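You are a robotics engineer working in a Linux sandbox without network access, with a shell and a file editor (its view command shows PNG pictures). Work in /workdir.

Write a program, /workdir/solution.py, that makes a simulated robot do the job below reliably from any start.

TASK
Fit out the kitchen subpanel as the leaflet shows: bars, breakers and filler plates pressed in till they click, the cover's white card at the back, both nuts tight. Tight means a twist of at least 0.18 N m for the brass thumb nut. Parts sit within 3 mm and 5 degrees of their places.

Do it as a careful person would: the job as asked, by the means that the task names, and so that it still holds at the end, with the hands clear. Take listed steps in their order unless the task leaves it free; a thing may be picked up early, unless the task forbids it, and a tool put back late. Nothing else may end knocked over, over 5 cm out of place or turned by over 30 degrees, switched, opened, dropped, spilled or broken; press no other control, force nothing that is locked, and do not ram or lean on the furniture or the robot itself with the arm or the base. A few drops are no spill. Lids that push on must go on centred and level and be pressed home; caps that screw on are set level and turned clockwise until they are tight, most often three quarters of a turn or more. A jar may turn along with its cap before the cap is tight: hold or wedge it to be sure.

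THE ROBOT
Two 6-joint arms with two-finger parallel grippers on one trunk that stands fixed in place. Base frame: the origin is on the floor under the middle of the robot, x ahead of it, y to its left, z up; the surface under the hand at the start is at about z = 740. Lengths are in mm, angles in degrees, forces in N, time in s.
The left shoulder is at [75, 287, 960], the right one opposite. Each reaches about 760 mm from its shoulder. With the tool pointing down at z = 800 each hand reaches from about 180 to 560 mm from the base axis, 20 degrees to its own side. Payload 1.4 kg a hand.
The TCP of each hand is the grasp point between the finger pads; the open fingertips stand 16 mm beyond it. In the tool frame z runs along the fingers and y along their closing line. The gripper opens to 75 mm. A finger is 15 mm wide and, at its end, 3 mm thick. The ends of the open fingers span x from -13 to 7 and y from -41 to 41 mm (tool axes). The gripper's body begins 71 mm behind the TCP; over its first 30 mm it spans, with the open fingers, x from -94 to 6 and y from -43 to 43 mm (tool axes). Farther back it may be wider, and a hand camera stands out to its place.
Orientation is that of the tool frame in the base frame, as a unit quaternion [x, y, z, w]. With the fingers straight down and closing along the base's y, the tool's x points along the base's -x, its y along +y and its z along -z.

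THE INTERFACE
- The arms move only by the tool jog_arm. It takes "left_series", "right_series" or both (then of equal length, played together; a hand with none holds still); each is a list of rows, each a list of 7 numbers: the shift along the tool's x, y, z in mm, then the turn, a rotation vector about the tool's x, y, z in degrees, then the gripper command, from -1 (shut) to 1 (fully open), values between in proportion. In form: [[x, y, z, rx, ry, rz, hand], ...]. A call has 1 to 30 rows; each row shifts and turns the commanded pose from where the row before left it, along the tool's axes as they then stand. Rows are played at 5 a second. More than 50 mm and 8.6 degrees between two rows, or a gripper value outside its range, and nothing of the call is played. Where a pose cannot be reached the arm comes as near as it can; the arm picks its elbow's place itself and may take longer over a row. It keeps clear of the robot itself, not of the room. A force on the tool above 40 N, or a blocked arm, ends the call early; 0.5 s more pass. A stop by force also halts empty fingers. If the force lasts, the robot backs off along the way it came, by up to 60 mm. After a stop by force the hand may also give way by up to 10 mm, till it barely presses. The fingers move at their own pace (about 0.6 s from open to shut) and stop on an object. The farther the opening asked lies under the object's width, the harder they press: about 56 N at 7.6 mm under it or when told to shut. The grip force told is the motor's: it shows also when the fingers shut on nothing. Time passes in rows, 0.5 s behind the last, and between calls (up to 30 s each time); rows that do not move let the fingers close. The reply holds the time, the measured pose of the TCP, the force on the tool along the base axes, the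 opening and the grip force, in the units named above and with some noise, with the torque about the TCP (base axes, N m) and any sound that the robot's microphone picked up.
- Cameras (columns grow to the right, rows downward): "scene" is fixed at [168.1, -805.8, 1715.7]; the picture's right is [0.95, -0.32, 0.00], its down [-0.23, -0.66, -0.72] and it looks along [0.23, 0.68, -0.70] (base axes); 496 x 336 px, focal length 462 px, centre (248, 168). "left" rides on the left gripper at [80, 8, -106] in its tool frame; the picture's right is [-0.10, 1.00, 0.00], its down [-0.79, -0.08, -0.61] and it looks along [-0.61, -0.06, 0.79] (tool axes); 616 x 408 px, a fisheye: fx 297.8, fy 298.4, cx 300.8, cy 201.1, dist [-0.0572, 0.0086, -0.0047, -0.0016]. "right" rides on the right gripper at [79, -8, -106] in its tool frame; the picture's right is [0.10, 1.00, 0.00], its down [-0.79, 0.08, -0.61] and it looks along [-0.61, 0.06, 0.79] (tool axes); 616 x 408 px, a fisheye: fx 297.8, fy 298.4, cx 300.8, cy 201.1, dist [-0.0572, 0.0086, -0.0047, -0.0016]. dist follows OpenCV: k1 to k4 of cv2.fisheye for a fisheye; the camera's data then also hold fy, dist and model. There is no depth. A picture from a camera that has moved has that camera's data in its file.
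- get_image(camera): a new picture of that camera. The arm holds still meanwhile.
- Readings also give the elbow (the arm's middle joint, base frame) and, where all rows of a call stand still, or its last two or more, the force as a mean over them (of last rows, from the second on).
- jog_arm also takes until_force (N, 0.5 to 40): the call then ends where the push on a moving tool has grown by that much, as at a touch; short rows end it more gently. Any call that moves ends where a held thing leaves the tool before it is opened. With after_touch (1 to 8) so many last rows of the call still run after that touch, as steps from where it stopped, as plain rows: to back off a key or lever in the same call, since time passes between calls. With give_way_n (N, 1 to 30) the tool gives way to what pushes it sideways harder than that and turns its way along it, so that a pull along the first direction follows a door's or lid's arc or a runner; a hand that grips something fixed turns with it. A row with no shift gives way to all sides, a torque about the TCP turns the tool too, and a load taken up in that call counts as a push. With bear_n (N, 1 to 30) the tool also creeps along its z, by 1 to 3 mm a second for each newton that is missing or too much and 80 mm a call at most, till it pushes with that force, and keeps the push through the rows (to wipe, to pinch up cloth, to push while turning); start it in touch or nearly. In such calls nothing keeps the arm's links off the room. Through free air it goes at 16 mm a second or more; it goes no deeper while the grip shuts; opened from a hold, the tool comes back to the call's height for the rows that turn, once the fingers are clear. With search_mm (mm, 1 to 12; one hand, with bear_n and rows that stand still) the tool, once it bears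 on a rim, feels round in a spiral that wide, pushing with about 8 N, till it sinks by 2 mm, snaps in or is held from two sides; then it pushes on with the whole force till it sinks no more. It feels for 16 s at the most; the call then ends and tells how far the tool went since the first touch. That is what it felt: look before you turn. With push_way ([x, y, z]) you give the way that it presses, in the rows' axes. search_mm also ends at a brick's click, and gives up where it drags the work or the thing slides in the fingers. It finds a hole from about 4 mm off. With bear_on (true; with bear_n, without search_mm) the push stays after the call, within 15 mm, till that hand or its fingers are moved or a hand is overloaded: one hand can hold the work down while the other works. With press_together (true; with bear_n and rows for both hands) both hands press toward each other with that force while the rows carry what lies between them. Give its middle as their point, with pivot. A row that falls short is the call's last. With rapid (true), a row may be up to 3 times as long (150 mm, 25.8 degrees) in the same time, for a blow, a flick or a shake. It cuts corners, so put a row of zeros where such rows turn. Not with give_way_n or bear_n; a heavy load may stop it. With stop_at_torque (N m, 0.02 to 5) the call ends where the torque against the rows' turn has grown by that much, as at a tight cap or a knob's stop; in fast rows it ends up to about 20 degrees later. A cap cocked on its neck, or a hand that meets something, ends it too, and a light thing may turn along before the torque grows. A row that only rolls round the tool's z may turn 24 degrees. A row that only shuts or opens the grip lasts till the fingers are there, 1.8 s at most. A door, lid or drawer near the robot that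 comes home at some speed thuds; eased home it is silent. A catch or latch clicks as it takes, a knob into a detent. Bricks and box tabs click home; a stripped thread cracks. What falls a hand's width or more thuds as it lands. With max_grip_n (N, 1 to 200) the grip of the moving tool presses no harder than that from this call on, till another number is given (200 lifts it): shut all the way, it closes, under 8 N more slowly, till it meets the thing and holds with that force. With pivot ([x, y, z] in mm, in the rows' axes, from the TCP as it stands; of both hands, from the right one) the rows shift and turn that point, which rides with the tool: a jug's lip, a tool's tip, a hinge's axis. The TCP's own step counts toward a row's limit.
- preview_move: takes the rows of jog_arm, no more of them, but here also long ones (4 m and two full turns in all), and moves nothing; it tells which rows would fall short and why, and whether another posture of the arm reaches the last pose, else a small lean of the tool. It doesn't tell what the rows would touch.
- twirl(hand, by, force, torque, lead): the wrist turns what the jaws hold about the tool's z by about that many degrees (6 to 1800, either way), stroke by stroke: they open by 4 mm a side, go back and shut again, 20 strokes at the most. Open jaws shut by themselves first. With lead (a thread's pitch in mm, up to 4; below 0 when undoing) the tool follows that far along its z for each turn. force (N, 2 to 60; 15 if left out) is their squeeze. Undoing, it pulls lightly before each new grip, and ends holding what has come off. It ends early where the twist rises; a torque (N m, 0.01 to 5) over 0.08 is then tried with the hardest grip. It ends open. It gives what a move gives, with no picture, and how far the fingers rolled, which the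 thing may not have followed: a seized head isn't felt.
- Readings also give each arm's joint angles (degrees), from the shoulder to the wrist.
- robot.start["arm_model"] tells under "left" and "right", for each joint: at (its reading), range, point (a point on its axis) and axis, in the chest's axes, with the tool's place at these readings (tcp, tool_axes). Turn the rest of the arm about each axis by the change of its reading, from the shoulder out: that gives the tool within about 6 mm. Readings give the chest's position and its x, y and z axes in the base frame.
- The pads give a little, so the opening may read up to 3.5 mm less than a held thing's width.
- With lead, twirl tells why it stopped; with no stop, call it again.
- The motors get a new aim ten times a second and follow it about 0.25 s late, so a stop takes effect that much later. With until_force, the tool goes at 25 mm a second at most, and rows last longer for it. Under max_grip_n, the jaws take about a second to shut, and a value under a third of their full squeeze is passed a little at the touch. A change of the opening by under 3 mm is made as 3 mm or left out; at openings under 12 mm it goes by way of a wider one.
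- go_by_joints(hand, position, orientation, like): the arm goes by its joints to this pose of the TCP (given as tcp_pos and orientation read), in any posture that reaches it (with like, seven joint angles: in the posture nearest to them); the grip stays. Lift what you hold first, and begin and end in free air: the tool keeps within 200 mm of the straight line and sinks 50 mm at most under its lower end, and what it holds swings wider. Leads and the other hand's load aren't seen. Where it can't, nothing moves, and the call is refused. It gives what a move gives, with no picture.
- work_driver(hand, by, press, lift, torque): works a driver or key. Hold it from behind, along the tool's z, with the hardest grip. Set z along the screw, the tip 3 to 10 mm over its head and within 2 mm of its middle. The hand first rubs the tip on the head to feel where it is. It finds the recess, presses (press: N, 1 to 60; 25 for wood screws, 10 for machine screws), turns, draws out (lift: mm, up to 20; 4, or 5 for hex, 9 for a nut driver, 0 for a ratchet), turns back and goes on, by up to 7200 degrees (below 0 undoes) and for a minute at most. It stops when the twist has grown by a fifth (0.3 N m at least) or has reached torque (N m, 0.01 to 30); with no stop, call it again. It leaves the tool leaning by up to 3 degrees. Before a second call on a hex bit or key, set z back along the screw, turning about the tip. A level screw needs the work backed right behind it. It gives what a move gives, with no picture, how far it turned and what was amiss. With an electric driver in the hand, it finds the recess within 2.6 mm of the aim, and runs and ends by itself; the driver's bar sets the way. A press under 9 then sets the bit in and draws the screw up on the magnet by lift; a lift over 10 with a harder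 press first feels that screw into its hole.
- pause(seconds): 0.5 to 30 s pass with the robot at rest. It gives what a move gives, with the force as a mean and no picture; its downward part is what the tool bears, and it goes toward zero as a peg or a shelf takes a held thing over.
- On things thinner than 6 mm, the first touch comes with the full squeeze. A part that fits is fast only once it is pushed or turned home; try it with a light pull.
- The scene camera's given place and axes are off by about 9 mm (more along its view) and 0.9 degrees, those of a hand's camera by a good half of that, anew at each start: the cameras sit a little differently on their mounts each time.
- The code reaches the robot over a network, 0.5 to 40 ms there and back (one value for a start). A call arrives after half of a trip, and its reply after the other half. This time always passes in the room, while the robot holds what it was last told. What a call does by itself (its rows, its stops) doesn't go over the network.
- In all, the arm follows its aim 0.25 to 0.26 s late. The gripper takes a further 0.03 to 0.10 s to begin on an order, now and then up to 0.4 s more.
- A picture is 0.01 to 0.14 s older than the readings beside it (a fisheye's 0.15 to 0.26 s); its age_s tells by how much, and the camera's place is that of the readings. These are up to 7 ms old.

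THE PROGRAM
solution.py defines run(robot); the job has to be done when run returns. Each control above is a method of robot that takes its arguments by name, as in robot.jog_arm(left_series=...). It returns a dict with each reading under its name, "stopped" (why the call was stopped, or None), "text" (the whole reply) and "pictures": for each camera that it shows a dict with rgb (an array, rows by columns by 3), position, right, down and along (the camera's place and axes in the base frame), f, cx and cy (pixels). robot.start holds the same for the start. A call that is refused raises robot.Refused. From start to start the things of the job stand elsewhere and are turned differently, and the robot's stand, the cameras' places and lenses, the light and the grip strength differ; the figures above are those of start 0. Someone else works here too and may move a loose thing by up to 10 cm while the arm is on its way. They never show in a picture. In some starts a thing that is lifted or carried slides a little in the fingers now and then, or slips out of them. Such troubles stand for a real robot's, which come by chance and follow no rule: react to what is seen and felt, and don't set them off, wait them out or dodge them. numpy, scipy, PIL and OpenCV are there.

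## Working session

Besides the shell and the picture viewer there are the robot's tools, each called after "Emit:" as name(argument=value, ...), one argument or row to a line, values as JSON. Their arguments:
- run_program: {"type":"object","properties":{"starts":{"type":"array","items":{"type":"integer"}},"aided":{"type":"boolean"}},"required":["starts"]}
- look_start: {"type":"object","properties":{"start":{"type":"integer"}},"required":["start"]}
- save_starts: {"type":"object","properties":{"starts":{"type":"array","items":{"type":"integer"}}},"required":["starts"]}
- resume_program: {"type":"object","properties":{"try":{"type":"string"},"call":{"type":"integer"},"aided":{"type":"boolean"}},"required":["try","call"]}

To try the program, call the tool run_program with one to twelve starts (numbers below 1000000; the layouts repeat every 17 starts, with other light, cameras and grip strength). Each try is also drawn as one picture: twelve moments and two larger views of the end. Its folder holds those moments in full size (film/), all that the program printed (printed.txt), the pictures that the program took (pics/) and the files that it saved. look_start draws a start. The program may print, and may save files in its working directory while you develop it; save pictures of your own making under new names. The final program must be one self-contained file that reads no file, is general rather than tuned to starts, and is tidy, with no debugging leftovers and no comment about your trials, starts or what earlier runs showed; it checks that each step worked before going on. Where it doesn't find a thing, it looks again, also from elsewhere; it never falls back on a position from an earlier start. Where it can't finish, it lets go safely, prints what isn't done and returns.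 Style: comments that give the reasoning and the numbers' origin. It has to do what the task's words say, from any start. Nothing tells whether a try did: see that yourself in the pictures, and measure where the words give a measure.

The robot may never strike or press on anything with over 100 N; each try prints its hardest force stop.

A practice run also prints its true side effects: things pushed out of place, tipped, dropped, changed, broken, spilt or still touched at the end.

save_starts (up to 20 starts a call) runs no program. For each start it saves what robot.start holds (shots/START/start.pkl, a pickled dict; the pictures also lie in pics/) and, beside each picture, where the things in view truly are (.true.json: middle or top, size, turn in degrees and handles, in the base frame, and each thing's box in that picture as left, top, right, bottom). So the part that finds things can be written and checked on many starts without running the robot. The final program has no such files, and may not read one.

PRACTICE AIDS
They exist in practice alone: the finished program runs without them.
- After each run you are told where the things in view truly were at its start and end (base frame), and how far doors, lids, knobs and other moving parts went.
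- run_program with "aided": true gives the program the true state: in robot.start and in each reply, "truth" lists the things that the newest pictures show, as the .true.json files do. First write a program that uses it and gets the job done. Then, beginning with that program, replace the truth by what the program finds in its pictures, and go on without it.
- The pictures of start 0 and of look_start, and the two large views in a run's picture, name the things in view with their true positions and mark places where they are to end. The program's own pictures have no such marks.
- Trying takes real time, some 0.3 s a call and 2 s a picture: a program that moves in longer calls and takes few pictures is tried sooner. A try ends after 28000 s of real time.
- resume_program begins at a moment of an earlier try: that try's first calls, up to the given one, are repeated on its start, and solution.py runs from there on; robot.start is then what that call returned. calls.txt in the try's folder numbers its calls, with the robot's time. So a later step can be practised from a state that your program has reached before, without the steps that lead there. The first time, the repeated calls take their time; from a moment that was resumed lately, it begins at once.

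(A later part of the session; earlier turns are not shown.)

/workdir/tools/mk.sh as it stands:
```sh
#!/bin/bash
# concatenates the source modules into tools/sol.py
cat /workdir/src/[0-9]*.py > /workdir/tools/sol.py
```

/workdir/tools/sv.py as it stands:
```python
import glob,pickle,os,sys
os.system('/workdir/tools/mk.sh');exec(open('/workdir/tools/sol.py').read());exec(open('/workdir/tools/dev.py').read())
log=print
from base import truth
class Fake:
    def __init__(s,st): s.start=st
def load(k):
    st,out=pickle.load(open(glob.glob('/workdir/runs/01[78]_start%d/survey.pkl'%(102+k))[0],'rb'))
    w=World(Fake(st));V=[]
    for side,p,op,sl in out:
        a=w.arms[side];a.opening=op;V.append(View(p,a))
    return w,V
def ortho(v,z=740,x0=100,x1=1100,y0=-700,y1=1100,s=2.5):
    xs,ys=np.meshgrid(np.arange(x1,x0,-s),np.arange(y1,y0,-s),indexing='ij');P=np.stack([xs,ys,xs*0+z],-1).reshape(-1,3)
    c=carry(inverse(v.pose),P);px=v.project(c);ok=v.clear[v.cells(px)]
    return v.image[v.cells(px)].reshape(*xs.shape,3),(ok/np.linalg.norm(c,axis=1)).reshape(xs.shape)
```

```bash
cd /workdir; cat src/85_handle.py src/90_job.py
```

```text
# ---------------------------------------------------------------------------------------------
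# Moving about, looking for things, taking and leaving them
# ---------------------------------------------------------------------------------------------

CRUISE = 850.0  # the lowest point of hand and load travels this high; the tallest parts stand up to 822
# The left hand's views of the bench, mirrored for the right: heading and distance from the shoulder, roll, lean.
SURVEY = [(-45, 330, 0, 5), (-35, 370, 80, 20), (-20, 420, 0, -20), (-10, 300, 0, 5), (-15, 370, -80, 20),
          (20, 370, 80, 20), (30, 330, 0, 5)]


def posture(arm, direction, distance, roll=0, lean=0, height=0):
    side = SIDES[arm.side]
    return arm.base @ turn(Z, side * direction) @ shift(distance, 0, height) @ turn(Z, side * roll) @ turn(Y, lean) @ DOWN


class Handler(World):
    def __init__(self, robot):
        super().__init__(robot)
        self.active = set(self.arms.values())  # the arms that are not parked
        self.sought = set()  # lost things that have been looked for in vain

    # ----- free moves

    def raised(self, arm, tool):
        return arm.drawn_in(shift(z=max(CRUISE - carry(tool, arm.outline())[:, Z].min(), 0)) @ tool)

    def rise(self, arm):
        top = self.raised(arm, arm.pose)
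        lift = top[Z, 3] - arm.pose[Z, 3]
        if lift > 12:
            arm.follow([shift(z=0.4 * lift) @ arm.pose, top])

    def swing(self, arm, tool):
        """Go up, and over to above this pose, by the first of ever wider detours that is clear."""
        self.rise(arm)
        terrain, outline = Terrain([thing for thing in self.known() if thing.root is not arm.held]), arm.outline()[::3]
        ends, routes = [arm.pose, self.raised(arm, tool)], []
        for up, back in ((0, 0), (50, 0), (40, 70), (100, 70), (60, 140), (60, -60)):
            vias = [shift(*back * unit(arm.base[:2, 3] - end[:2, 3]), up) @ end for end in ends if up]
            angles = arm.swing_angles(vias + ends[1:], 25 if arm.held is self.cover else 44)
            clear = terrain.clearance(carry(arm.rough_poses(angles), outline), terrain.WIDE)
            routes.append((min(clear.min() - min(clear[0], clear[-1], 20) + 5, 0), angles))
            if routes[-1][0] == 0:
                break
        path = tool_pose(arm.base, max(routes, key=lambda route: route[0])[1])
        arm.play([*path[1:], *4 * [path[-1]]])  # after a long swing the arm needs a second to settle

    def park(self, arm):
        if arm in self.active:
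            self.swing(arm, posture(arm, 30, 260))
            self.active.discard(arm)

    def travel(self, arm, tool):
        for other in self.active - {arm}:
            self.park(other)
        self.active.add(arm)
        self.swing(arm, tool)

    # ----- finding things

    def tour(self, arm, scatter=0.0):
        views, random = [], np.random.default_rng(round(10 * scatter))
        for values in SURVEY[:: -1 if arm not in self.active else 1]:
            self.travel(arm, posture(arm, *values + scatter * random.uniform(-1, 1, 4) * (10, 30, 25, 10), -40 * scatter))
            views.append(arm.picture())
        return views

    def survey(self):
        """Look over the whole bench with both hands, and again from other places while anything is missing."""
        for scatter in (0, 0.7, 1):
            views = []
            for arm in self.arms.values():
                if not arm.held:
                    views += self.tour(arm, scatter)
                    if arm.mount is arm.given_mount:
                        arm.find_mount(views[-4:])
            if self.enclosure.local is None:
                self.locate_first(views)
            for thing in self.things:
                if thing in self.lost and self.enclosure.local is not None:
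                    self.find_in(thing, views)
            if not self.lost - {self.carrier, *self.named("leaflet")} and (scatter or not self.lost):
                break
        self.sought = set(self.lost)

    def find_in(self, thing, views):
        if thing is self.carrier and self.locate_carrier(views):
            return True
        floors = (0, BOARD) if thing.local is None else (0, BOARD, BOARD, RIM)  # what was dropped may lie on the panel
        return self.locate(thing, views, TABLE + np.array(floors))

    def views_of(self, point):
        """Three views of a place from about 300 mm. A loaded hand keeps its bearing, so as not to swing the load."""
        arm, views = self.nearest_arm(point), []
        out = point - arm.base[:3, 3]
        if arm.held:
            tools = [turn(Z, angle) @ inverse(arm.base) @ self.raised(arm, arm.pose) for angle in (0, 10, -10)]
            tools = [shift(z=50) @ arm.base @ tool for tool in tools]
        else:
            lean = np.clip((np.linalg.norm(out[:2]) - 480) / 7, 0, 30)
            tools = turn(Z, heading(out)) @ turn(Y, -lean) @ turn(Z, [-60, 0, 60]) @ DOWN
            tools = shift(*point[:2], TABLE) @ tools @ shift(40, 0, -180)
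        for tool in tools:
            self.travel(arm, tool)
            self.look(arm, 400)
            views.append(self.view)
        return views

    def nearest_arm(self, point):
        return min(self.arms.values(), key=lambda arm: (not arm.held, np.linalg.norm(point - arm.base[:3, 3])))

    def recover(self):
        """Find what has newly been lost: near where it was last, else anywhere on the bench."""
        self.sought &= self.lost
        for thing in self.known():
            if thing in self.lost - self.sought:
                views = self.views_of(thing.middle)
                for other in self.known():
                    if other in self.lost:
                        self.find_in(other, views)
        if self.lost - self.sought - {self.carrier, *self.named("leaflet")}:
            self.survey()
        self.sought = set(self.lost)

    def check(self, arm, needed):
        """Look, and give up the present step if the thing that it needs has been moved."""
        self.look(arm)
        if needed in self.lost:
            raise Setback(f"the {needed.name} isn't where it was")

    # ----- taking and leaving

    def descend(self, arm, tool, clear, needed=None):
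        """From above down to the pose that the function gives for a height of 0. The aim is mended where all is clear."""
        for height in clear + np.array([8, 4, 0]):
            arm.line(tool(height))
            self.check(arm, needed)
            if np.linalg.norm((arm.pose - tool(height))[:2, 3]) < 3:
                break
        arm.line(tool(5))
        arm.line(tool(0))
        if arm.home_in(tool(0), 1.6, 2) > (12 if arm.held else 5):  # a part may be left a little off, or let drop
            raise Setback("the hand didn't get down")

    def take(self, thing, hop):
        """Pick the thing up. Gives False, with nothing touched, if a close look shows that the plan has to change."""
        arm, planned = hop.arm, thing.pose
        self.rise(arm)
        arm.set_opening(hop.opening, wait=False)
        self.travel(arm, planned @ hop.approach)
        self.belief.loosen(thing, thing.sliding(1.0))
        self.look(arm)
        if not thing.kind.large:
            self.reconsider(thing)
            self.settle(thing)
        if self.lost - self.sought or np.greater(gap(planned @ hop.approach, thing.pose @ hop.approach), (6, 8)).any():
            return False
        depth = carry(thing.pose, thing.shape.corners)[:, Z].max() - carry(thing.pose @ hop.approach, (0, 0, FINGER_TIP))[Z]
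        # A leaning hand keeps back till the last 7 mm, lest a fingertip land on a shoulder of the part.
        back = -(thing.pose @ hop.approach)[:2, Z]
        self.descend(arm, lambda height: shift(*min(height, 7) * back, height) @ thing.pose @ hop.approach, depth + 6, thing)
        # Closing, the pads centre the part and lay it along them; in their own plane it stays as it was.
        step = step_of(inverse(arm.pose) @ thing.pose @ hop.grasp, (0, 0, 10)) * (1, 0, 1, 0, 1, 0)
        skew = gap(hop.grasp, hop.approach)[1]
        arm.set_opening(0, FULL_GRIP if thing.kind.large else LIGHT_GRIP)
        width = arm.opening
        if width < 4 or abs(width + 0.3 - hop.width) > 5 + skew / 5:
            self.belief.loosen(thing, thing.sliding(3))
            arm.set_opening(hop.opening)
            raise Setback(f"the fingers closed to {width:.0f} mm on the {thing.name}, not {hop.width:.0f}")
        arm.held, arm.taken_at, thing.as_gripped = thing, arm.pose, None
        thing.put(nudge(step, (0, 0, 10)) @ inverse(hop.grasp), arm, spread(skew / 6, skew / 4))
        self.belief.loosen(thing, thing.sliding(2 if thing.kind.large else 0.9))
        self.rise(arm)
        self.look(arm)
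        if skew > 5 or self.fit(self.view, thing, thing.pose, thing.sliding(0.5)).match < 0.35:
            self.reconsider(thing)
            thing.as_gripped = thing.local
        return True

    def let_go(self, arm, parent=None):
        thing, arm.held = arm.held, None
        thing.hand_over(parent, spread(1, np.degrees(1.5 / thing.shape.radius)))
        if parent is None:  # it falls onto its nearest stable face, and its middle swings aside as it does
            rest = thing.nearest_rest()
            swing = 8 * np.linalg.norm(thing.pose[:2, :3] @ rest[Z, :3])
            self.belief.loosen(thing, thing.doubt_in(shift(*thing.middle), spread([swing, swing, 100], [20, 20, 0])))
            thing.lay(rest, self.ground(thing))
            self.belief.loosen(thing, spread(0.7, np.degrees(1 / thing.shape.radius)))
        arm.set_opening(arm.opening + GAPE)

    def ride_down(self, arm):
        """A held bar stands on the edge of one end. The other rides down on the lower finger as the fingers open,
        and slides off it as the hand tips forward and backs away."""
        thing, grasp, pose = arm.held, inverse(arm.held.local), arm.held.pose
        raised, lower, slope = np.sign(pose[Z, X]), -np.sign(arm.pose[Z, Y]), np.degrees(np.arcsin(pose[Z, X]))
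        end = raised * thing.shape.high[X]
        flat = shift(*carry(pose, (-end, 0, 0))) @ turn(Z, heading(pose[:3, X])) @ shift(end)
        tip = carry(grasp, (0, lower * arm.opening / 2, FINGER_TIP))
        hand = shift(*-tip) @ grasp @ shift(y=lower * (arm.opening - 50) / 2)  # as seen from the lower fingertip
        arm.held = None
        thing.hand_over(None, 0)
        thing.put(flat, None, thing.sliding(4))
        arm.set_opening(50, wait=False)
        arm.follow([flat @ shift(*tip + (raised * back, 0, 4)) @ turn(Y, -slope - raised * tipped) @ hand
                    for back, tipped in ((0, 0), (22, 25))], 10)

    def set_down(self, arm, spot):
        thing = arm.held
        self.travel(arm, spot @ inverse(thing.local))
        self.look(arm)
        self.descend(arm, lambda height: shift(z=height - 1) @ spot @ inverse(thing.local), 16)
        arm.ease()
        if thing.kind.lean(spot) > 20:
            self.ride_down(arm)
        else:
            self.let_go(arm)
        arm.line(arm.pose @ shift(z=-20))
        self.rise(arm)
        self.look(arm)
        if thing in self.lost and not thing.kind.large:
            self.reconsider(thing)
        self.settle(thing)

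    def put_back(self, arm):
        """Leave the held part where it was taken. Should it have turned in the hand, the soft arm gives way."""
        if arm.held:
            self.travel(arm, arm.taken_at)
            arm.line(shift(z=25) @ arm.taken_at)
            arm.follow([shift(z=-2) @ arm.taken_at], 6, may_stop=True)
            arm.ease()
            self.lost.add(arm.held)
            self.let_go(arm)
            self.rise(arm)

    # ----- carrying on after setbacks

    def note(self, setback):
        print(f"Setback: {setback}")
        for arm in self.arms.values():
            if arm.held and arm.opening < 4:
                self.lost.add(arm.held)
                self.insist(self.let_go, arm, tries=1)

    def insist(self, action, *arguments, tries=3):
        for _ in range(tries):
            try:
                return action(*arguments)
            except Setback as setback:
                self.note(setback)

    def persist(self, step, patience):
        """Repeat a step till it tells that it is done, or till it has met so many setbacks; then empty the hands."""
        failures = collections.Counter()
        for _ in range(30):
            try:
                if self.panel in self.lost or not any(arm.held for arm in self.arms.values()):
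                    self.recover()
                if self.panel in self.lost:
                    self.sought.discard(self.panel)
                    patience -= 3
                    raise Setback("the panel isn't found")
                if step(failures):
                    return True
            except Setback as setback:
                self.note(setback)
                patience -= 1
                if patience < 0:
                    break
        for arm in self.arms.values():
            self.insist(self.put_back, arm)
        return False


# ---------------------------------------------------------------------------------------------
# The job
# ---------------------------------------------------------------------------------------------

# A part's place in the enclosure's frame, and heights over it (mm): where the part is clear of its
# neighbours, where it is 4 mm clear of its own pins, stab or studs, and where it rests once it has found them.
Seat = collections.namedtuple("Seat", "name pose clear hover rests clicks")
COVER_TOP = RIM + 2.5
BREAKER_SLOTS = {1.5: "black", 3: "red", 4: "red", 5: "yellow", 7: "blue", 8: "green", 9: "blue"}  # as the leaflet shows
FILLER_SLOTS = (6, 10)
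NUT_RESTS = 5.5  # height at which a nut meets its stud's thread, whose pitch is 1 mm


def leaflet_steps(way):
    """The seats, step by step; way (1 or -1) is the direction in which the row of breakers grows."""
    def slot(number, height):
        return shift((number - 5.5) * SLOT_PITCH, 0, height)

    return [
        [Seat("neutral bar", shift(0, 66, 4), 26, 12, 1.3, True), Seat("ground bar", shift(0, -66, 4), 26, 12, 1.3, True)],
        [Seat(BREAKER_SLOTS[number] + " breaker", slot(number, 8.5), 72, 13, 1.3, True)
         for number in sorted(BREAKER_SLOTS)[::way]],
        [Seat("cover", shift(z=RIM), 34, 20, 0, False)],
        [Seat("nut", shift(*k * STUD, COVER_TOP), 31, 17, NUT_RESTS, False) for k in (-1, 1)],
        [Seat("filler", slot(number, COVER_TOP - 7), 32, 18, 1.3, True) for number in FILLER_SLOTS],
    ]


class Fitter(Handler):
    def offset(self, thing, place):
        """How far a part's foot is at the most to the side of its place in the enclosure, and how high its middle is over it."""
        foot = np.vstack([thing.shape.middle, thing.shape.corners[thing.shape.corners[:, Z] < 0.5]])
        off = carry(inverse(self.enclosure.pose) @ thing.pose, foot) - carry(place, foot)
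        return np.linalg.norm(off[1:, :2], axis=1).max(), off[0, Z]
< truncated lines 309-323 >
..., self.panel)
            aside, height = self.offset(arm.held, place)
            # The cover's holes have no lead-in, so it mustn't drift on the last stretch.
            if aside < slack and (height < hover + 2.5 or arm.held is not self.cover):
                return

    def insert(self, arm, seat, place):
        """Set the held part on its seat. A light push lets its lead-in find the way; only then comes the firm one."""
        thing, hover = arm.held, seat.hover
        # Breakers stand 1.4 mm apart. One comes down 4 mm away from its neighbour; between two, it is lined up over them.
        apart = [other.local[X, 3] - place[X, 3] for other in self.named("breaker") if other.parent is self.enclosure]
        sides = [np.sign(x) for x in apart if abs(x) < 30 and seat.name.endswith("breaker")]
        aside, hover = -4 * sum(sides), 62 if len(sides) == 2 else seat.hover
        self.travel(arm, self.over(arm, place, seat.clear, aside))
        self.check(arm, self.panel)
        if seat.name == "nut":  # being round, it would swivel in a light grip as it touches down
            arm.set_opening(0, FULL_GRIP)
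        arm.line(self.over(arm, place, seat.clear, aside))
        self.check(arm, self.panel)
        if aside:
            arm.home_in(self.over(arm, place, seat.clear - 4, aside), 2.5, 1)
            arm.line(self.over(arm, place, hover + 12, aside))
            self.check(arm, self.panel)
        arm.clicked = False
        # What is seen may be a millimetre off, so further tries aim a little to each side.
        for x, y in ((0, 0), (0, 0), (1.3, 0), (-1.3, 0), (0, 1.3), (0, -1.3)):
            aim = shift(x, y) @ place
            self.line_up(arm, aim, hover)
            arm.follow([self.over(arm, aim, seat.rests - 10)], 5)  # 10 mm too deep makes a push of about 4 N
            self.belief.loosen(self.panel, self.panel.sliding(0.3))
            self.check(arm, self.panel)
            aside, height = self.offset(thing, place)
            arm.ease()
            # Clips take up to 25 N. A part that is two degrees aslant doesn't click, so the second push rocks it.
            for force, rock in ((24, 0), (30, 2.5)):
                if seat.clicks and not arm.clicked and aside < 4 and height < seat.rests + 6:
                    arm.press(force, rock)
                    self.belief.loosen(self.panel, self.panel.sliding(force / 30))
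            if seat.name == "filler" and not arm.clicked and self.offset(thing, place)[1] < seat.rests + 1.2:
                self.check(arm, self.panel)
                if np.less(self.offset(thing, place), (2.5, seat.rests + 1.2)).all():
                    self.let_go(arm, self.enclosure)
                    self.thumb(arm, place @ shift(y=-4, z=thing.shape.high[Z]))
            if not arm.held or (arm.clicked if seat.clicks else aside < 4 and height < seat.rests + 4):
                return self.leave_seated(arm, thing, seat, place)
            arm.line(shift(z=hover + 18 - height) @ arm.pose)
        return False

    def thumb(self, arm, spot):
        """Press on a spot of the panel with the shut fingertips. Out of the grip, a part is free to lie down flat."""
        tips = np.array(list(itertools.product(FINGER[0, 1:3], (-2.7, 2.7), [FINGER_TIP]))) @ arm.pose[:3, :3].T
        lowest = np.average(tips, 0, np.exp(tips[:, Z].min() - tips[:, Z]))
        hand = make_pose(arm.pose[:3, :3], -lowest)

        def tool(height):
            return shift(*carry(self.enclosure.pose @ spot, (0, 0, height))) @ hand

        arm.line(tool(30))
        arm.set_opening(0)
        for force in (24, 32):
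            if not arm.clicked:
                arm.line(tool(24))
                for height in (16, 12):  # the breakers' handles stand 10 mm higher
                    self.check(arm, self.panel)
                    arm.line(tool(height))
                arm.follow([tool(-6)], 5)
                arm.ease()
                arm.press(force, 0)

    def leave_seated(self, arm, thing, seat, place):
        """Let go and look. A click vouches for a part; any other counts as loose again unless it is seen to sit."""
        if arm.held:
            self.let_go(arm, self.enclosure)
        place = place @ shift(z=0 if seat.clicks else seat.rests)
        thing.put(place, self.enclosure, spread(0.4, np.degrees(0.5 / thing.shape.radius)))
        arm.line(shift(z=30) @ arm.pose)
        self.rise(arm)
        fit = self.look(arm)[thing]
        if not arm.clicked if seat.clicks else fit.size > 20 and fit.match < 0.35:
            thing.hand_over(None, thing.sliding(3))
            self.lost.add(thing)
        return True

    def longest_stroke(self, nut):
        """The arm, and the tool's poses round a nut (in the enclosure's frame), that turn it the farthest clockwise."""
        terrain, yaws, options = Terrain(self.known(nut)), np.arange(360, 0, -7.5), []
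        table = grasps("nut")
        for grasp in table.pose[(table.family == 0) & (table.pose[:, Z, Z] < -0.6)]:
            tools = shift(*nut.local[:2, 3], COVER_TOP) @ turn(Z, yaws) @ grasp
            free = terrain.crowding(self.enclosure.pose @ tools, np.full(len(yaws), 25.2), np.full(len(yaws), 25.2 + GAPE), 3) < np.inf
            for arm in self.arms.values():
                fine = free & (strain(arm, self.enclosure.pose @ tools, NUT_RESTS, 2.5) < np.inf)
                runs = np.cumprod([np.roll(fine, -k) for k in range(len(yaws) - 1)], 0).sum(0)
                options.append((runs.max() + 10 * -grasp[Z, Z] - grasp[Z, 3] / 3, arm, np.roll(tools, -runs.argmax(), 0)[:runs.max()]))
        _, arm, tools = max(options, key=lambda option: option[0] if len(option[2]) > 3 else -99)
        if len(tools) <= 3:
            raise Setback("a stud is out of reach")
        return arm, tools[:28]

    def tighten(self, nut):
        """Turn it stroke by stroke till it is down on the cover and the twist has grown to 0.3 N m."""
        arm, stroke = self.longest_stroke(nut)

        def tools(lift=0):
            return list(self.enclosure.pose @ shift(z=lift + max(nut.local[Z, 3] - COVER_TOP, 0)) @ stroke)

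        self.rise(arm)
        arm.set_opening(25 + GAPE, wait=False)
        self.travel(arm, tools()[0])
        self.check(arm, self.panel)
        self.descend(arm, lambda height: tools(height)[0], 18, self.panel)
        stops = 0
        for _ in range(int(3600 / (7.5 * (len(stroke) - 1))) + 4):  # six turns bring it down; ten are allowed
            arm.set_opening(0)
            if abs(arm.opening - 24.7) > 3:
                arm.set_opening(25 + GAPE)
                raise Setback("the fingers didn't close on the nut as expected")
            stops = 0 if arm.follow(tools()[1:], may_stop=True, stop_at_torque=0.3) else stops + 1
            arm.set_opening(25 + GAPE)
            reached = np.argmin([gap(arm.pose, tool)[1] for tool in tools()])
            nut.local = shift(z=-min(7.5 * reached / 360, max(nut.local[Z, 3] - COVER_TOP, 0))) @ nut.local
            self.belief.loosen(nut, spread([0, 0, 0.3], 0))
            self.belief.loosen(self.panel, self.panel.sliding(0.5))
            self.check(arm, self.panel)
            # One stop may be a snag. Tight is what stops the next stroke too, within its first 60 degrees.
            if stops > 1 and reached <= 8 and nut.local[Z, 3] < COVER_TOP + 2:
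                return
            arm.follow(tools()[reached::-1])
            arm.home_in(tools()[0], 2, 1)
        raise Setback("the nut doesn't get tight")

    def next_hop(self, thing, seat, failures):
        router = Router(self, thing, failures)
        hop = router.hop_to_seat(self.enclosure.pose @ seat.pose @ thing.kind.sameness, seat.clear - 14)
        if hop is None and thing.name.endswith("bar") and thing.pose[Z, Z] < 0.5:
            hop = router.hop_upright()
        return hop

    def advance(self, thing, hop, seat, failures):
        """Do the next half of a hop: take the part, or bring it. A grasp that fails gets dearer for the next plan."""
        arm = hop.arm
        if thing.parent is None:
            failures[arm, hop.family] += 1
            failures[arm, hop.family] -= 1 if not self.take(thing, hop) else 0.7
            failures[arm, -1] = 0
        elif hop.final:
            places = seat.pose @ thing.kind.sameness
            if not self.insert(arm, seat, min(places, key=lambda place: gap(self.enclosure.pose @ place, hop.target)[1])):
                failures[arm, -1] = 1
                raise Setback("it doesn't go home")
        else:
            self.set_down(arm, hop.target)

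    def choose_part(self, seat, failures):
        """The part for a seat, with its next hop: the one in hand, else the nearest loose one that can be brought."""
        held = [arm.held for arm in self.arms.values() if arm.held]
        loose = [thing for thing in self.named(seat.name) if thing.parent is None and thing not in self.lost]
        for thing in held or sorted(loose, key=lambda thing: np.linalg.norm(thing.middle - self.enclosure.middle)):
            if thing.name == seat.name and (hop := self.next_hop(thing, seat, failures)):
                return thing, hop
        failures["plan"] += 1
        for thing in held:
            self.put_back(thing.parent)
        for thing in () if held else loose:  # perhaps it was misjudged from afar
            self.lost.add(thing)
            self.find_in(thing, self.views_of(thing.middle))
        if not loose + held and failures["plan"] == 1:
            self.survey()
        raise Setback(f"no way to bring a {seat.name} to its place")

    def occupant(self, seat):
        return next((thing for thing in self.named(seat.name) if thing.parent is self.enclosure
                     and np.linalg.norm((thing.local - seat.pose)[:2, 3]) < 9), None)

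    def install(self, seat, failures):
        """One step toward getting the seat its part; tells whether that is done."""
        if not self.occupant(seat):
            self.advance(*self.choose_part(seat, failures), seat, failures)
        thing = self.occupant(seat)
        if thing and seat.name == "nut":
            self.tighten(thing)
        if thing is self.cover:
            thing.hand_over(None, 0)
            self.enclosure.hand_over(thing, 0)
        return thing is not None

    def within_easy_reach(self, seat):
        """Whether some grasp gets a part to the seat with the hand leaning 30 degrees at most, and the joints with room."""
        goals = self.enclosure.pose @ seat.pose @ KINDS[seat.name].sameness[:2]
        tools = (goals[:, None] @ grasps(seat.name).pose).reshape(-1, 4, 4)
        return any(np.isfinite(strain(arm, tools[tools[:, Z, Z] < -0.86], seat.clear, 3)).any() for arm in self.arms.values())

    def draw_near(self, seats, failures):
        """If a seat is far off, hook the shut fingers behind a wall of the open enclosure and pull it up to 45 mm nearer."""
        enclosure, arm = self.enclosure, self.nearest_arm(self.enclosure.middle)
        if self.panel is not enclosure or failures["pull"] > 1 or all(map(self.within_easy_reach, seats)):
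            return True
        around, terrain = Terrain([other for other in self.known() if other.root is not enclosure]), Terrain(self.known())
        outward, foot = unit((enclosure.middle - arm.base[:3, 3])[:2]), carry(enclosure.pose, skin(enclosure.shape))
        # The fingers' flat front starts 6 mm from the wall and reaches 25 mm below its rim.
        hooks = turn(Z, [0, 90, 180, 270]) @ shift(14 - enclosure.shape.high[[X, Y, X, Y]], 0, RIM - 25 + FINGER_TIP) @ DOWN
        for hook, length in itertools.product(sorted(hooks, key=lambda hook: (enclosure.pose @ hook)[:2, X] @ outward), (45, 35, 25, 15)):
            tools, way = enclosure.pose @ hook @ shift([0, length + 6]), (enclosure.pose @ hook)[:3, X] * (1, 1, 0)
            if (way[:2] @ outward < -0.4 and around.clearance(foot + length * way, around.ROOMY) > -2
                    and strain(arm, tools).max() + terrain.crowding(tools[:1], np.zeros(1), np.zeros(1))[0] < np.inf):
                break
        else:
            return True
        failures["pull"] += 1
        self.rise(arm)
        arm.set_opening(0, wait=False)
        self.travel(arm, tools[0])
        self.check(arm, enclosure)
        self.descend(arm, lambda height: shift(z=height) @ enclosure.pose @ hook, 32, enclosure)
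        arm.follow([enclosure.pose @ hook @ shift(length + 6)], 5)
        arm.ease()
        pulled = (arm.pose - enclosure.pose @ hook)[:3, 3] @ way - 6
        enclosure.local = shift(*max(pulled, 0) * way) @ enclosure.local
        self.belief.loosen(enclosure, enclosure.sliding(5))
        arm.line(shift(z=40) @ enclosure.pose @ hook)
        self.rise(arm)
        self.look(arm)
        arm.set_opening(75)
        return False

    def shut_in(self, thing):
        """Whether the panel, once its cover is on, would keep both hands from a loose thing that lies close behind it."""
        if thing in self.lost or np.abs(carry(inverse(self.enclosure.pose), thing.middle)[:2]).max() > 300:
            return False
        router = Router(self, thing, collections.Counter())
        router.terrain = Terrain([Body(self.cover.shape, self.enclosure.pose @ shift(z=RIM + 5))])
        return np.isinf(router.costs_at(thing.pose, router.margins, 15)).all()

    def fetch(self, thing, failures):
        """One step toward bringing out a thing that would be shut in; tells whether that is done."""
        if thing.parent is None and not self.shut_in(thing):
            return True
        hop = Router(self, thing, failures).hop_into_the_open()
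        if hop is None:
            raise Setback(f"no way to fetch the {thing.name}")
        self.advance(thing, hop, None, failures)
        return False

    def work(self):
        """Gives the seats that are left empty. Within a step the order is free, so a part that is hemmed in may wait."""
        self.insist(self.survey)
        if self.enclosure in self.lost:
            return sum(leaflet_steps(1), [])
        for thing in self.named("nut") + self.named("filler"):
            self.persist(functools.partial(self.fetch, thing), 3)
        outward = self.enclosure.middle - self.nearest_arm(self.enclosure.middle).base[:3, 3]
        steps = leaflet_steps(1 if outward[:2] @ self.enclosure.pose[:2, X] > 0 else -1)
        while steps:
            for patience in (3, 6):
                self.persist(functools.partial(self.draw_near, sum(steps, [])), 1)
                steps[0] = [seat for seat in steps[0] if not self.persist(functools.partial(self.install, seat), patience)]
            if steps[0]:
                break
            steps.pop(0)
        return sum(steps, [])


def run(robot):
    fitter = Fitter(robot)
    missing = fitter.work()
    for arm in fitter.arms.values():
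        fitter.insist(fitter.park, arm)
    print("Not done: " + ", ".join(seat.name for seat in missing) if missing else "The subpanel is fitted out.")
```

```bash
cd /workdir; cat tools/trace.py tools/dev.py tools/rp.py tools/t16.py
```

```text
# ---- dev tracing, checkpoints
CAP=1250
class Counted:
    truth=None
    def __init__(s,robot): s.r,s.n,s.start,s.Refused,s.last,s.pics=robot,0,robot.start,robot.Refused,robot.start,0
    def __getattr__(s,k):
        if k.startswith('_') or k=='r': raise AttributeError(k)
        def call(**kw):
            if s.n>CAP: log('CAP');raise SystemExit
            s.n+=1;rep=getattr(s.r,k)(**kw)
            if rep.get('truth'): s.truth=rep['truth']
            if k!='get_image':
                s.last=rep;x=[l for l in rep['text'].split('\n') if 'heard' in l or 'short' in l or 'reach' in l]
                if x or rep['stopped']: log('      ! %d'%s.n,rep['stopped'] or '',' '.join(x)[:200])
            return rep
        return call
def _ids():
    d={id(k):('KINDS[%r]'%n) for n,k in KINDS.items()};d.update({id(k.shape):('KINDS[%r].shape'%n) for n,k in KINDS.items()});return d
class _P(pickle.Pickler):
    def persistent_id(s,o):
        if isinstance(o,Counted): return 'robot'
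        if isinstance(o,View): return 'None'
        if id(o) in s.ids: return s.ids[id(o)]
        if isinstance(o,type) and globals().get(o.__name__) is o and o.__module__==__name__: return o.__name__
def checkpoint(w,tag):
    with open('ck_%04d_%s.pkl'%(w.robot.n,tag.replace(' ','')),'wb') as f: p=_P(f);p.ids=_ids();p.dump(w)
def restore(path,robot):
    class U(pickle.Unpickler):
        def persistent_load(s,i): return robot if i=='robot' else eval(i)
    if robot: robot.n=int(path.split('ck_')[1].split('_')[0])
    return U(open(path,'rb')).load()
W=[None]
def stamp(): r=W[0].robot;return '[%d t%.0f c%.0f]'%(r.n,r.last['t'],time.process_time())
def wrap(cls,name,pre=None,post=None):
    f=getattr(cls,name)
    def g(s,*a,**k):
        x=pre(s,*a,**k) if pre else None
        r=f(s,*a,**k)
        if post: post(s,x,r,*a,**k)
        return r
    setattr(cls,name,g)
def force(a): return np.array(a.robot.last[a.side+'_ft_force'])
PLACE=[None]
def post_look(w,x,f,arm,*a):
    s=' '.join('%s:%d/%d'%(th.name[:3],100*q.match,q.size) for th,q in f.items() if q.size>15 and (q.match<.5 or th is arm.held or th is w.enclosure))
    h=''
    if arm.held: h='hand'+str(s6(x[1]@arm.held.local@shift(*arm.held.shape.middle)))
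    if arm.held and PLACE[0] is not None: h+=' rel'+str(s6(inverse(w.enclosure.pose@PLACE[0])@arm.held.pose,arm.held.shape.middle))+' F'+str(force(arm).round())
    tr=w.robot.truth
    if tr and arm.held and PLACE[0] is not None:
        tr=tr['things'] if isinstance(tr,dict) else tr
        e=[t for t in tr if tname(t['name'])=='enclosure'];c=[t for t in tr if tname(t['name'])==arm.held.name]
        if e and c:
            E=shift(*e[0]['centre'][:2],740)@turn(Z,e[0]['yaw']);c=min(c,key=lambda t:np.linalg.norm(t['centre']-arm.held.middle))
            h+=' TRUE'+str(carry(inverse(E),np.array(c['centre']))-carry(PLACE[0],arm.held.shape.middle))+' %s/%s'%((c['yaw']-e[0]['yaw']+90)%180-90,c['tilt'])
    log('    look %d'%w.robot.n,arm.side[0],'d%.1f/%.1f'%gap(x[0],arm.pose),s[:100],h)
    if DRAW: cv2.imwrite('o%04d.jpg'%w.robot.n,draw(w,w.view))
    else: cv2.imwrite('o%04d.jpg'%w.robot.n,w.view.image[...,::-1])
DRAW=os.path.exists('/workdir/v/DRAW')
wrap(World,'look',lambda w,arm,*a:(arm.pose,arm.held and inverse(arm.held.local@shift(*arm.held.shape.middle)),checkpoint(w,'look')),post_look)
def where(t): return '%s %s yaw%.0f tilt%.0f'%(t.name,t.middle.round(),heading(t.pose[:3,0]),180-tl(t.pose)) if t.local is not None else t.name+' ?'
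wrap(World,'choose',None,lambda w,x,r,th,*a:log('   choose',r,where(th)))
wrap(World,'follow',None,lambda w,x,r,th:r and log('    follow',th.name))
wrap(World,'reconsider',lambda w,th:th.pose,lambda w,x,r,th:(gap(x,th.pose)[0]>0.01 or th in w.lost) and log('    reconsider',th in w.lost,where(th),'by %.0f/%.0f'%gap(x,th.pose,th.shape.middle)))
wrap(Router,'first_hop',lambda r,*a:time.process_time(),lambda r,x,h,*a:log('  plan %.1fs'%(time.process_time()-x),where(r.thing),h and '%s fam%d tilt%.0f>%.0f skew%.0f %s'%(h.arm.side,h.family,tl(r.thing.pose@h.approach),tl(h.target@h.grasp),gap(h.grasp,h.approach)[1],'FINAL' if h.final else str(h.target[:3,3].round())+' up%.1f'%h.target[2,2])))
wrap(Handler,'take',lambda w,th,h:log('  take',stamp()),lambda w,x,r,th,h:log('  took',r,'w%.1f/%.1f'%(h.arm.opening,h.width),r and s6(th.local@h.grasp,(0,0,10))))
wrap(Handler,'descend',None,lambda w,x,r,arm,tool,*a:log('    down',s6(inverse(tool(0))@arm.pose),force(arm).round()))
wrap(Handler,'set_down',lambda w,a,s:(log('  set_down',stamp()),a.held)[1],lambda w,x,r,a,s:log('  lies',where(x),s6(inverse(s)@x.pose,x.shape.middle)))
wrap(Handler,'recover',lambda w:w.lost-w.sought and (log(' RECOVER',stamp(),[t.name for t in w.lost]),checkpoint(w,'lost')))
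wrap(Handler,'survey',lambda w:log(' SURVEY',stamp()),lambda w,x,r:log(' surveyed',stamp(),[t.name for t in w.lost],[(a.errors[:6],np.degrees(a.errors[BASE][3:5])) for a in w.arms.values()]))
wrap(Arm,'press',lambda a,f,*k:a.pose,lambda a,x,r,f,*k:log('    press',f,'moved',(a.pose-x)[:3,3],force(a).round(),a.clicked))
wrap(Arm,'doubt_more',lambda a:log('    RETAKE'))
wrap(Handler,'put_back',lambda w,a:a.held and log('  PUT BACK',stamp()))
_ins=Fitter.insert
def ins(w,arm,seat,place):
    log('  insert',stamp(),'tilt%.0f'%tl(w.enclosure.pose@place@inverse(arm.held.local)));checkpoint(w,'held');PLACE[0]=place
    try: return _ins(w,arm,seat,place)
    finally: PLACE[0]=None
Fitter.insert=ins
def _nm(s): return s.func.__name__.upper()+' '+getattr(s.args[0],'name','')
wrap(Handler,'persist',lambda w,s,p:'INSTALL' in _nm(s) and (log(_nm(s),stamp(),'%dMB'%(resource.getrusage(0).ru_maxrss/1024)),checkpoint(w,s.args[0].name)),lambda w,x,r,s,p:r or log('FAILED',_nm(s)))
wrap(Fitter,'draw_near',lambda w,*a:w.enclosure.pose,lambda w,x,r,*a:r or log('PULLED',stamp(),s6(w.enclosure.pose@inverse(x),x[:3,3])))
wrap(Fitter,'fetch',None,lambda w,x,r,th,f:r or log('FETCH',stamp(),where(th)))
wrap(Fitter,'longest_stroke',lambda w,n:checkpoint(w,'turn'),lambda w,x,r,n:log('  stroke',r[0].side,len(r[1]),'tilt%.0f z%.1f'%(tl(r[1][0]),r[1][0][2,3]-COVER_TOP)))
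_fol=Arm.follow
def fol(a,poses,*x,**k):
    r=_fol(a,poses,*x,**k)
    if 'stop_at_torque' in k:
        n=min(W[0].named('nut'),key=lambda t:np.linalg.norm(t.middle-a.pose[:3,3]))
        log('    turned',r,'h%.1f'%(n.local[2,3]-COVER_TOP),'left %.0f'%gap(a.pose,poses[-1])[1],'off',(a.pose-poses[-1])[:3,3],force(a).round(),'Tz%.2f'%a.robot.last[a.side+'_torque'][2],a.opening)
    return r
Arm.follow=fol
_si=Setback.__init__
def si(s,m): log(' SETBACK',stamp(),m);_si(s,m)
Setback.__init__=si
_run=run;_init=Fitter.__init__
def init(w,robot):
    if RESUME:
        old=restore(RESUME,robot);w.__dict__.update(old.__dict__)
    else: _init(w,robot)
    W[0]=w
Fitter.__init__=init
RESUME=None
def run(robot):
    try: _run(Counted(robot));log('END',stamp(),[(a.errors[:6],np.degrees(a.errors[BASE][3:5])) for a in W[0].arms.values()])
    except Exception: log(traceback.format_exc());raise
import sys,os,pickle,time,traceback,resource
sys.path.insert(0,'/workdir/tools')
np.set_printoptions(precision=1,suppress=True,linewidth=190)
TN={'subpanel enclosure':'enclosure','subpanel cover':'cover','breaker carrier':'carrier','black double breaker':'black breaker','white neutral bar':'neutral bar','green ground bar':'ground bar','white filler plate':'filler','brass thumb nut':'nut'}
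def tname(n): return TN.get(n,n.replace(' single',''))
_log=None
def log(*a):
    global _log
    if _log is None: _log=open('log.txt','a')
    print(*a,file=_log,flush=True)
def draw(w,view,z=2,things=None,fits=None):
    im=cv2.resize(view.image[...,::-1],None,fx=z,fy=z,interpolation=cv2.INTER_CUBIC)
    im=(255*(np.clip(im,0,255)/255.)**.8).astype(np.uint8);cam=inverse(view.pose)
    B={t:Body(t.shape,cam@t.pose) for t in w.found()}
    for t in things or w.found():
        e=Edges(view,B[t],[b for o,b in B.items() if o is not t]+view.fingers(),3000)
        for x,y in np.rint((e.pixels+.5)*z-.5).astype(int): im[y:y+(z+1)//2,x:x+(z+1)//2]=(255,0,255)
    return im
def s6(T,about=(0,0,0)):
    d=step_of(T,np.array(about,float));d[3:]*=57.3;return d
def tl(T): return np.degrees(np.arccos(np.clip(-T[2,2],-1,1)))
# replay helpers: rp(run, call) -> world before that look, with a robot that returns that picture
import glob,pickle,os,sys,json
os.system('/workdir/tools/mk.sh');exec(open('/workdir/tools/sol.py').read());exec(open('/workdir/tools/dev.py').read())
_t=open('/workdir/tools/trace.py').read();exec(_t[:_t.index('W=[None]')])
log=print
def pic(run,n):
    calls=[int(l.split()[0]) for l in open('/workdir/runs/%s/calls.txt'%run) if 'get_image' in l]
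    f=sorted([f for f in glob.glob('/workdir/runs/%s/pics/*.json'%run) if '/000_' not in f],key=lambda f:int(f.split('/')[-1].split('_')[0]))[calls.index(n)];p=json.load(open(f));p['rgb']=cv2.imread(f[:-4]+'png')[...,::-1].copy()
    return f.split('_')[-1][:-5],p
class Fake:
    def __init__(s,run): s.run,s.n=run,0
    def get_image(s,camera): 
        side,p=pic(s.run,s.k);return {'pictures':{side:p}}
def rp(run,n,ck=None):
    r=Fake(run);f=glob.glob('/workdir/runs/%s/ck_%04d_%s*.pkl'%(run,ck or n-1,'' if ck else 'look'))[0];w=restore(f,r);r.k=n
    return w,w.arms[pic(run,n)[0]]
def show(fits): return ' '.join('%s:%d/%d'%(th.name[:3],100*q.match,q.size) for th,q in fits.items() if q.size>10)
exec(open('sv.py').read())
def world(k):
    st,out=pickle.load(open(glob.glob('/workdir/runs/01[78]_start%d/survey.pkl'%(102+k))[0],'rb'))
    w=World(Fake(st));tr=truth(k);w.lost=set()
    for th,(n,P) in zip(w.things,pickle.load(open('../v/det%d.pkl'%k,'rb'))): th.local=P
    g=w.named('green breaker')[0];OFF=(g.middle-[t for t in tr if tname(t['name'])==g.name][0]['centre'])*(1,1,0)
    for th in w.things:
        c=[t for t in tr if tname(t['name'])==th.name]
        if c and not(k==5 and th.name=='filler'):
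            t=min(c,key=lambda t:np.linalg.norm(t['centre']-th.middle));d=t['centre']-th.middle+OFF
            if 'bar' in th.name: d+=th.pose[:3,2]*2.5
            if th.pose[2,2]<.9 and abs(d[2])<2.5: d[2]=0
            th.local=shift(*d)@th.local
    for th in w.things:
        if th.kind.large: th.local=shift(*th.pose[:2,3],TABLE)@turn(Z,heading(th.pose[:3,0]))
        else:
            if k==5 and th.name=='filler' and th.pose[2,2]<.5: th.local=shift(0,-55,0)@w.named('filler')[0].local
            if th.pose[2,2]>.94:
                z=min((740,749),key=lambda z:abs(th.pose[2,3]-z));th.local=shift(*th.pose[:2,3],z)@turn(Z,heading(th.pose[:3,0]))
    return w
SL=lambda i:shift((i-5.5)*19,0,8.5)
def job(w):
    E=w.enclosure;out=(E.pose[:2,3]-w.arms['left'].base[:2,3])@E.pose[:2,0]>0
    B=[('black breaker',SL(1.5)),('red breaker',SL(3)),('red breaker',SL(4)),('yellow breaker',SL(5)),('blue breaker',SL(7)),('green breaker',SL(8)),('blue breaker',SL(9))]
    J=[('neutral bar',shift(0,66,4),25),('ground bar',shift(0,-66,4),25)]+[(n,p,55) for n,p in (B if out else B[::-1])]
    return J+[('cover',shift(z=RIM),25),('nut',shift(*STUD,RIM+2.5),25),('nut',shift(*-STUD,RIM+2.5),25),('filler',shift(9.5,0,51),20),('filler',shift(85.5,0,51),20)]
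def hops_for(w,th,plan,s):
    for n in range(7):
        r=Router(w,th,collections.Counter());h=plan(r);up=0
        if not h and 'bar' in th.name and th.pose[2,2]<.5: h=r.hop_upright();s+=' RIGHT';up=1
        if not h: return False,s+' NOPLAN'
        s+=' %s%d[t%d>%d%s]'%(h.arm.side[0].upper(),h.family,tl(th.pose@h.approach),tl(h.target@h.grasp),' sk%d'%gap(h.grasp,h.approach)[1] if gap(h.grasp,h.approach)[0]>0.01 else '');H[0]+=1
        th.local=h.target
        if up and h.target[2,2]>.8: th.local=shift(*h.target[:2,3],h.target[2,3]-4.2)@turn(Z,heading(h.target[:3,0]))
        if h.final or 'FETCH' in s and not Fitter.shut_in(w,th): return True,s
        s+='(%d,%d,%d)'%tuple(th.pose[:3,3])
    return False,s+' LOOP'
if __name__=='__main__':
  for k in map(int,sys.argv[1:]):
    w=world(k);E=w.enclosure;t0=time.time();print('== layout',k);H=[0];J=job(w);again=0
    for th in w.named('nut')+w.named('filler'):
        if Fitter.shut_in(w,th): print(hops_for(w,th,lambda r:r.hop_into_the_open(),'FETCH '+th.name)[1],th.middle)
    while J:
        name,S,rise=J.pop(0)
        for th in sorted((t for t in w.named(name) if t.parent is None),key=lambda t:np.linalg.norm(t.middle-E.middle)):
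            t1=time.time();ok,s=hops_for(w,th,lambda r:r.hop_to_seat(E.pose@S@th.kind.sameness,rise),'%-8s'%name[:8])
            print(s,'%.1fs'%(time.time()-t1),flush=True)
            if ok: break
        same=[j for j in J if j[0].split()[-1]==name.split()[-1]]
        if not ok and same and again<3: J.insert(len(same),(name,S,rise));again+=1;continue
        th.local,th.parent=S,E
    print('hops',H[0],'%.0fs'%(time.time()-t0))
```

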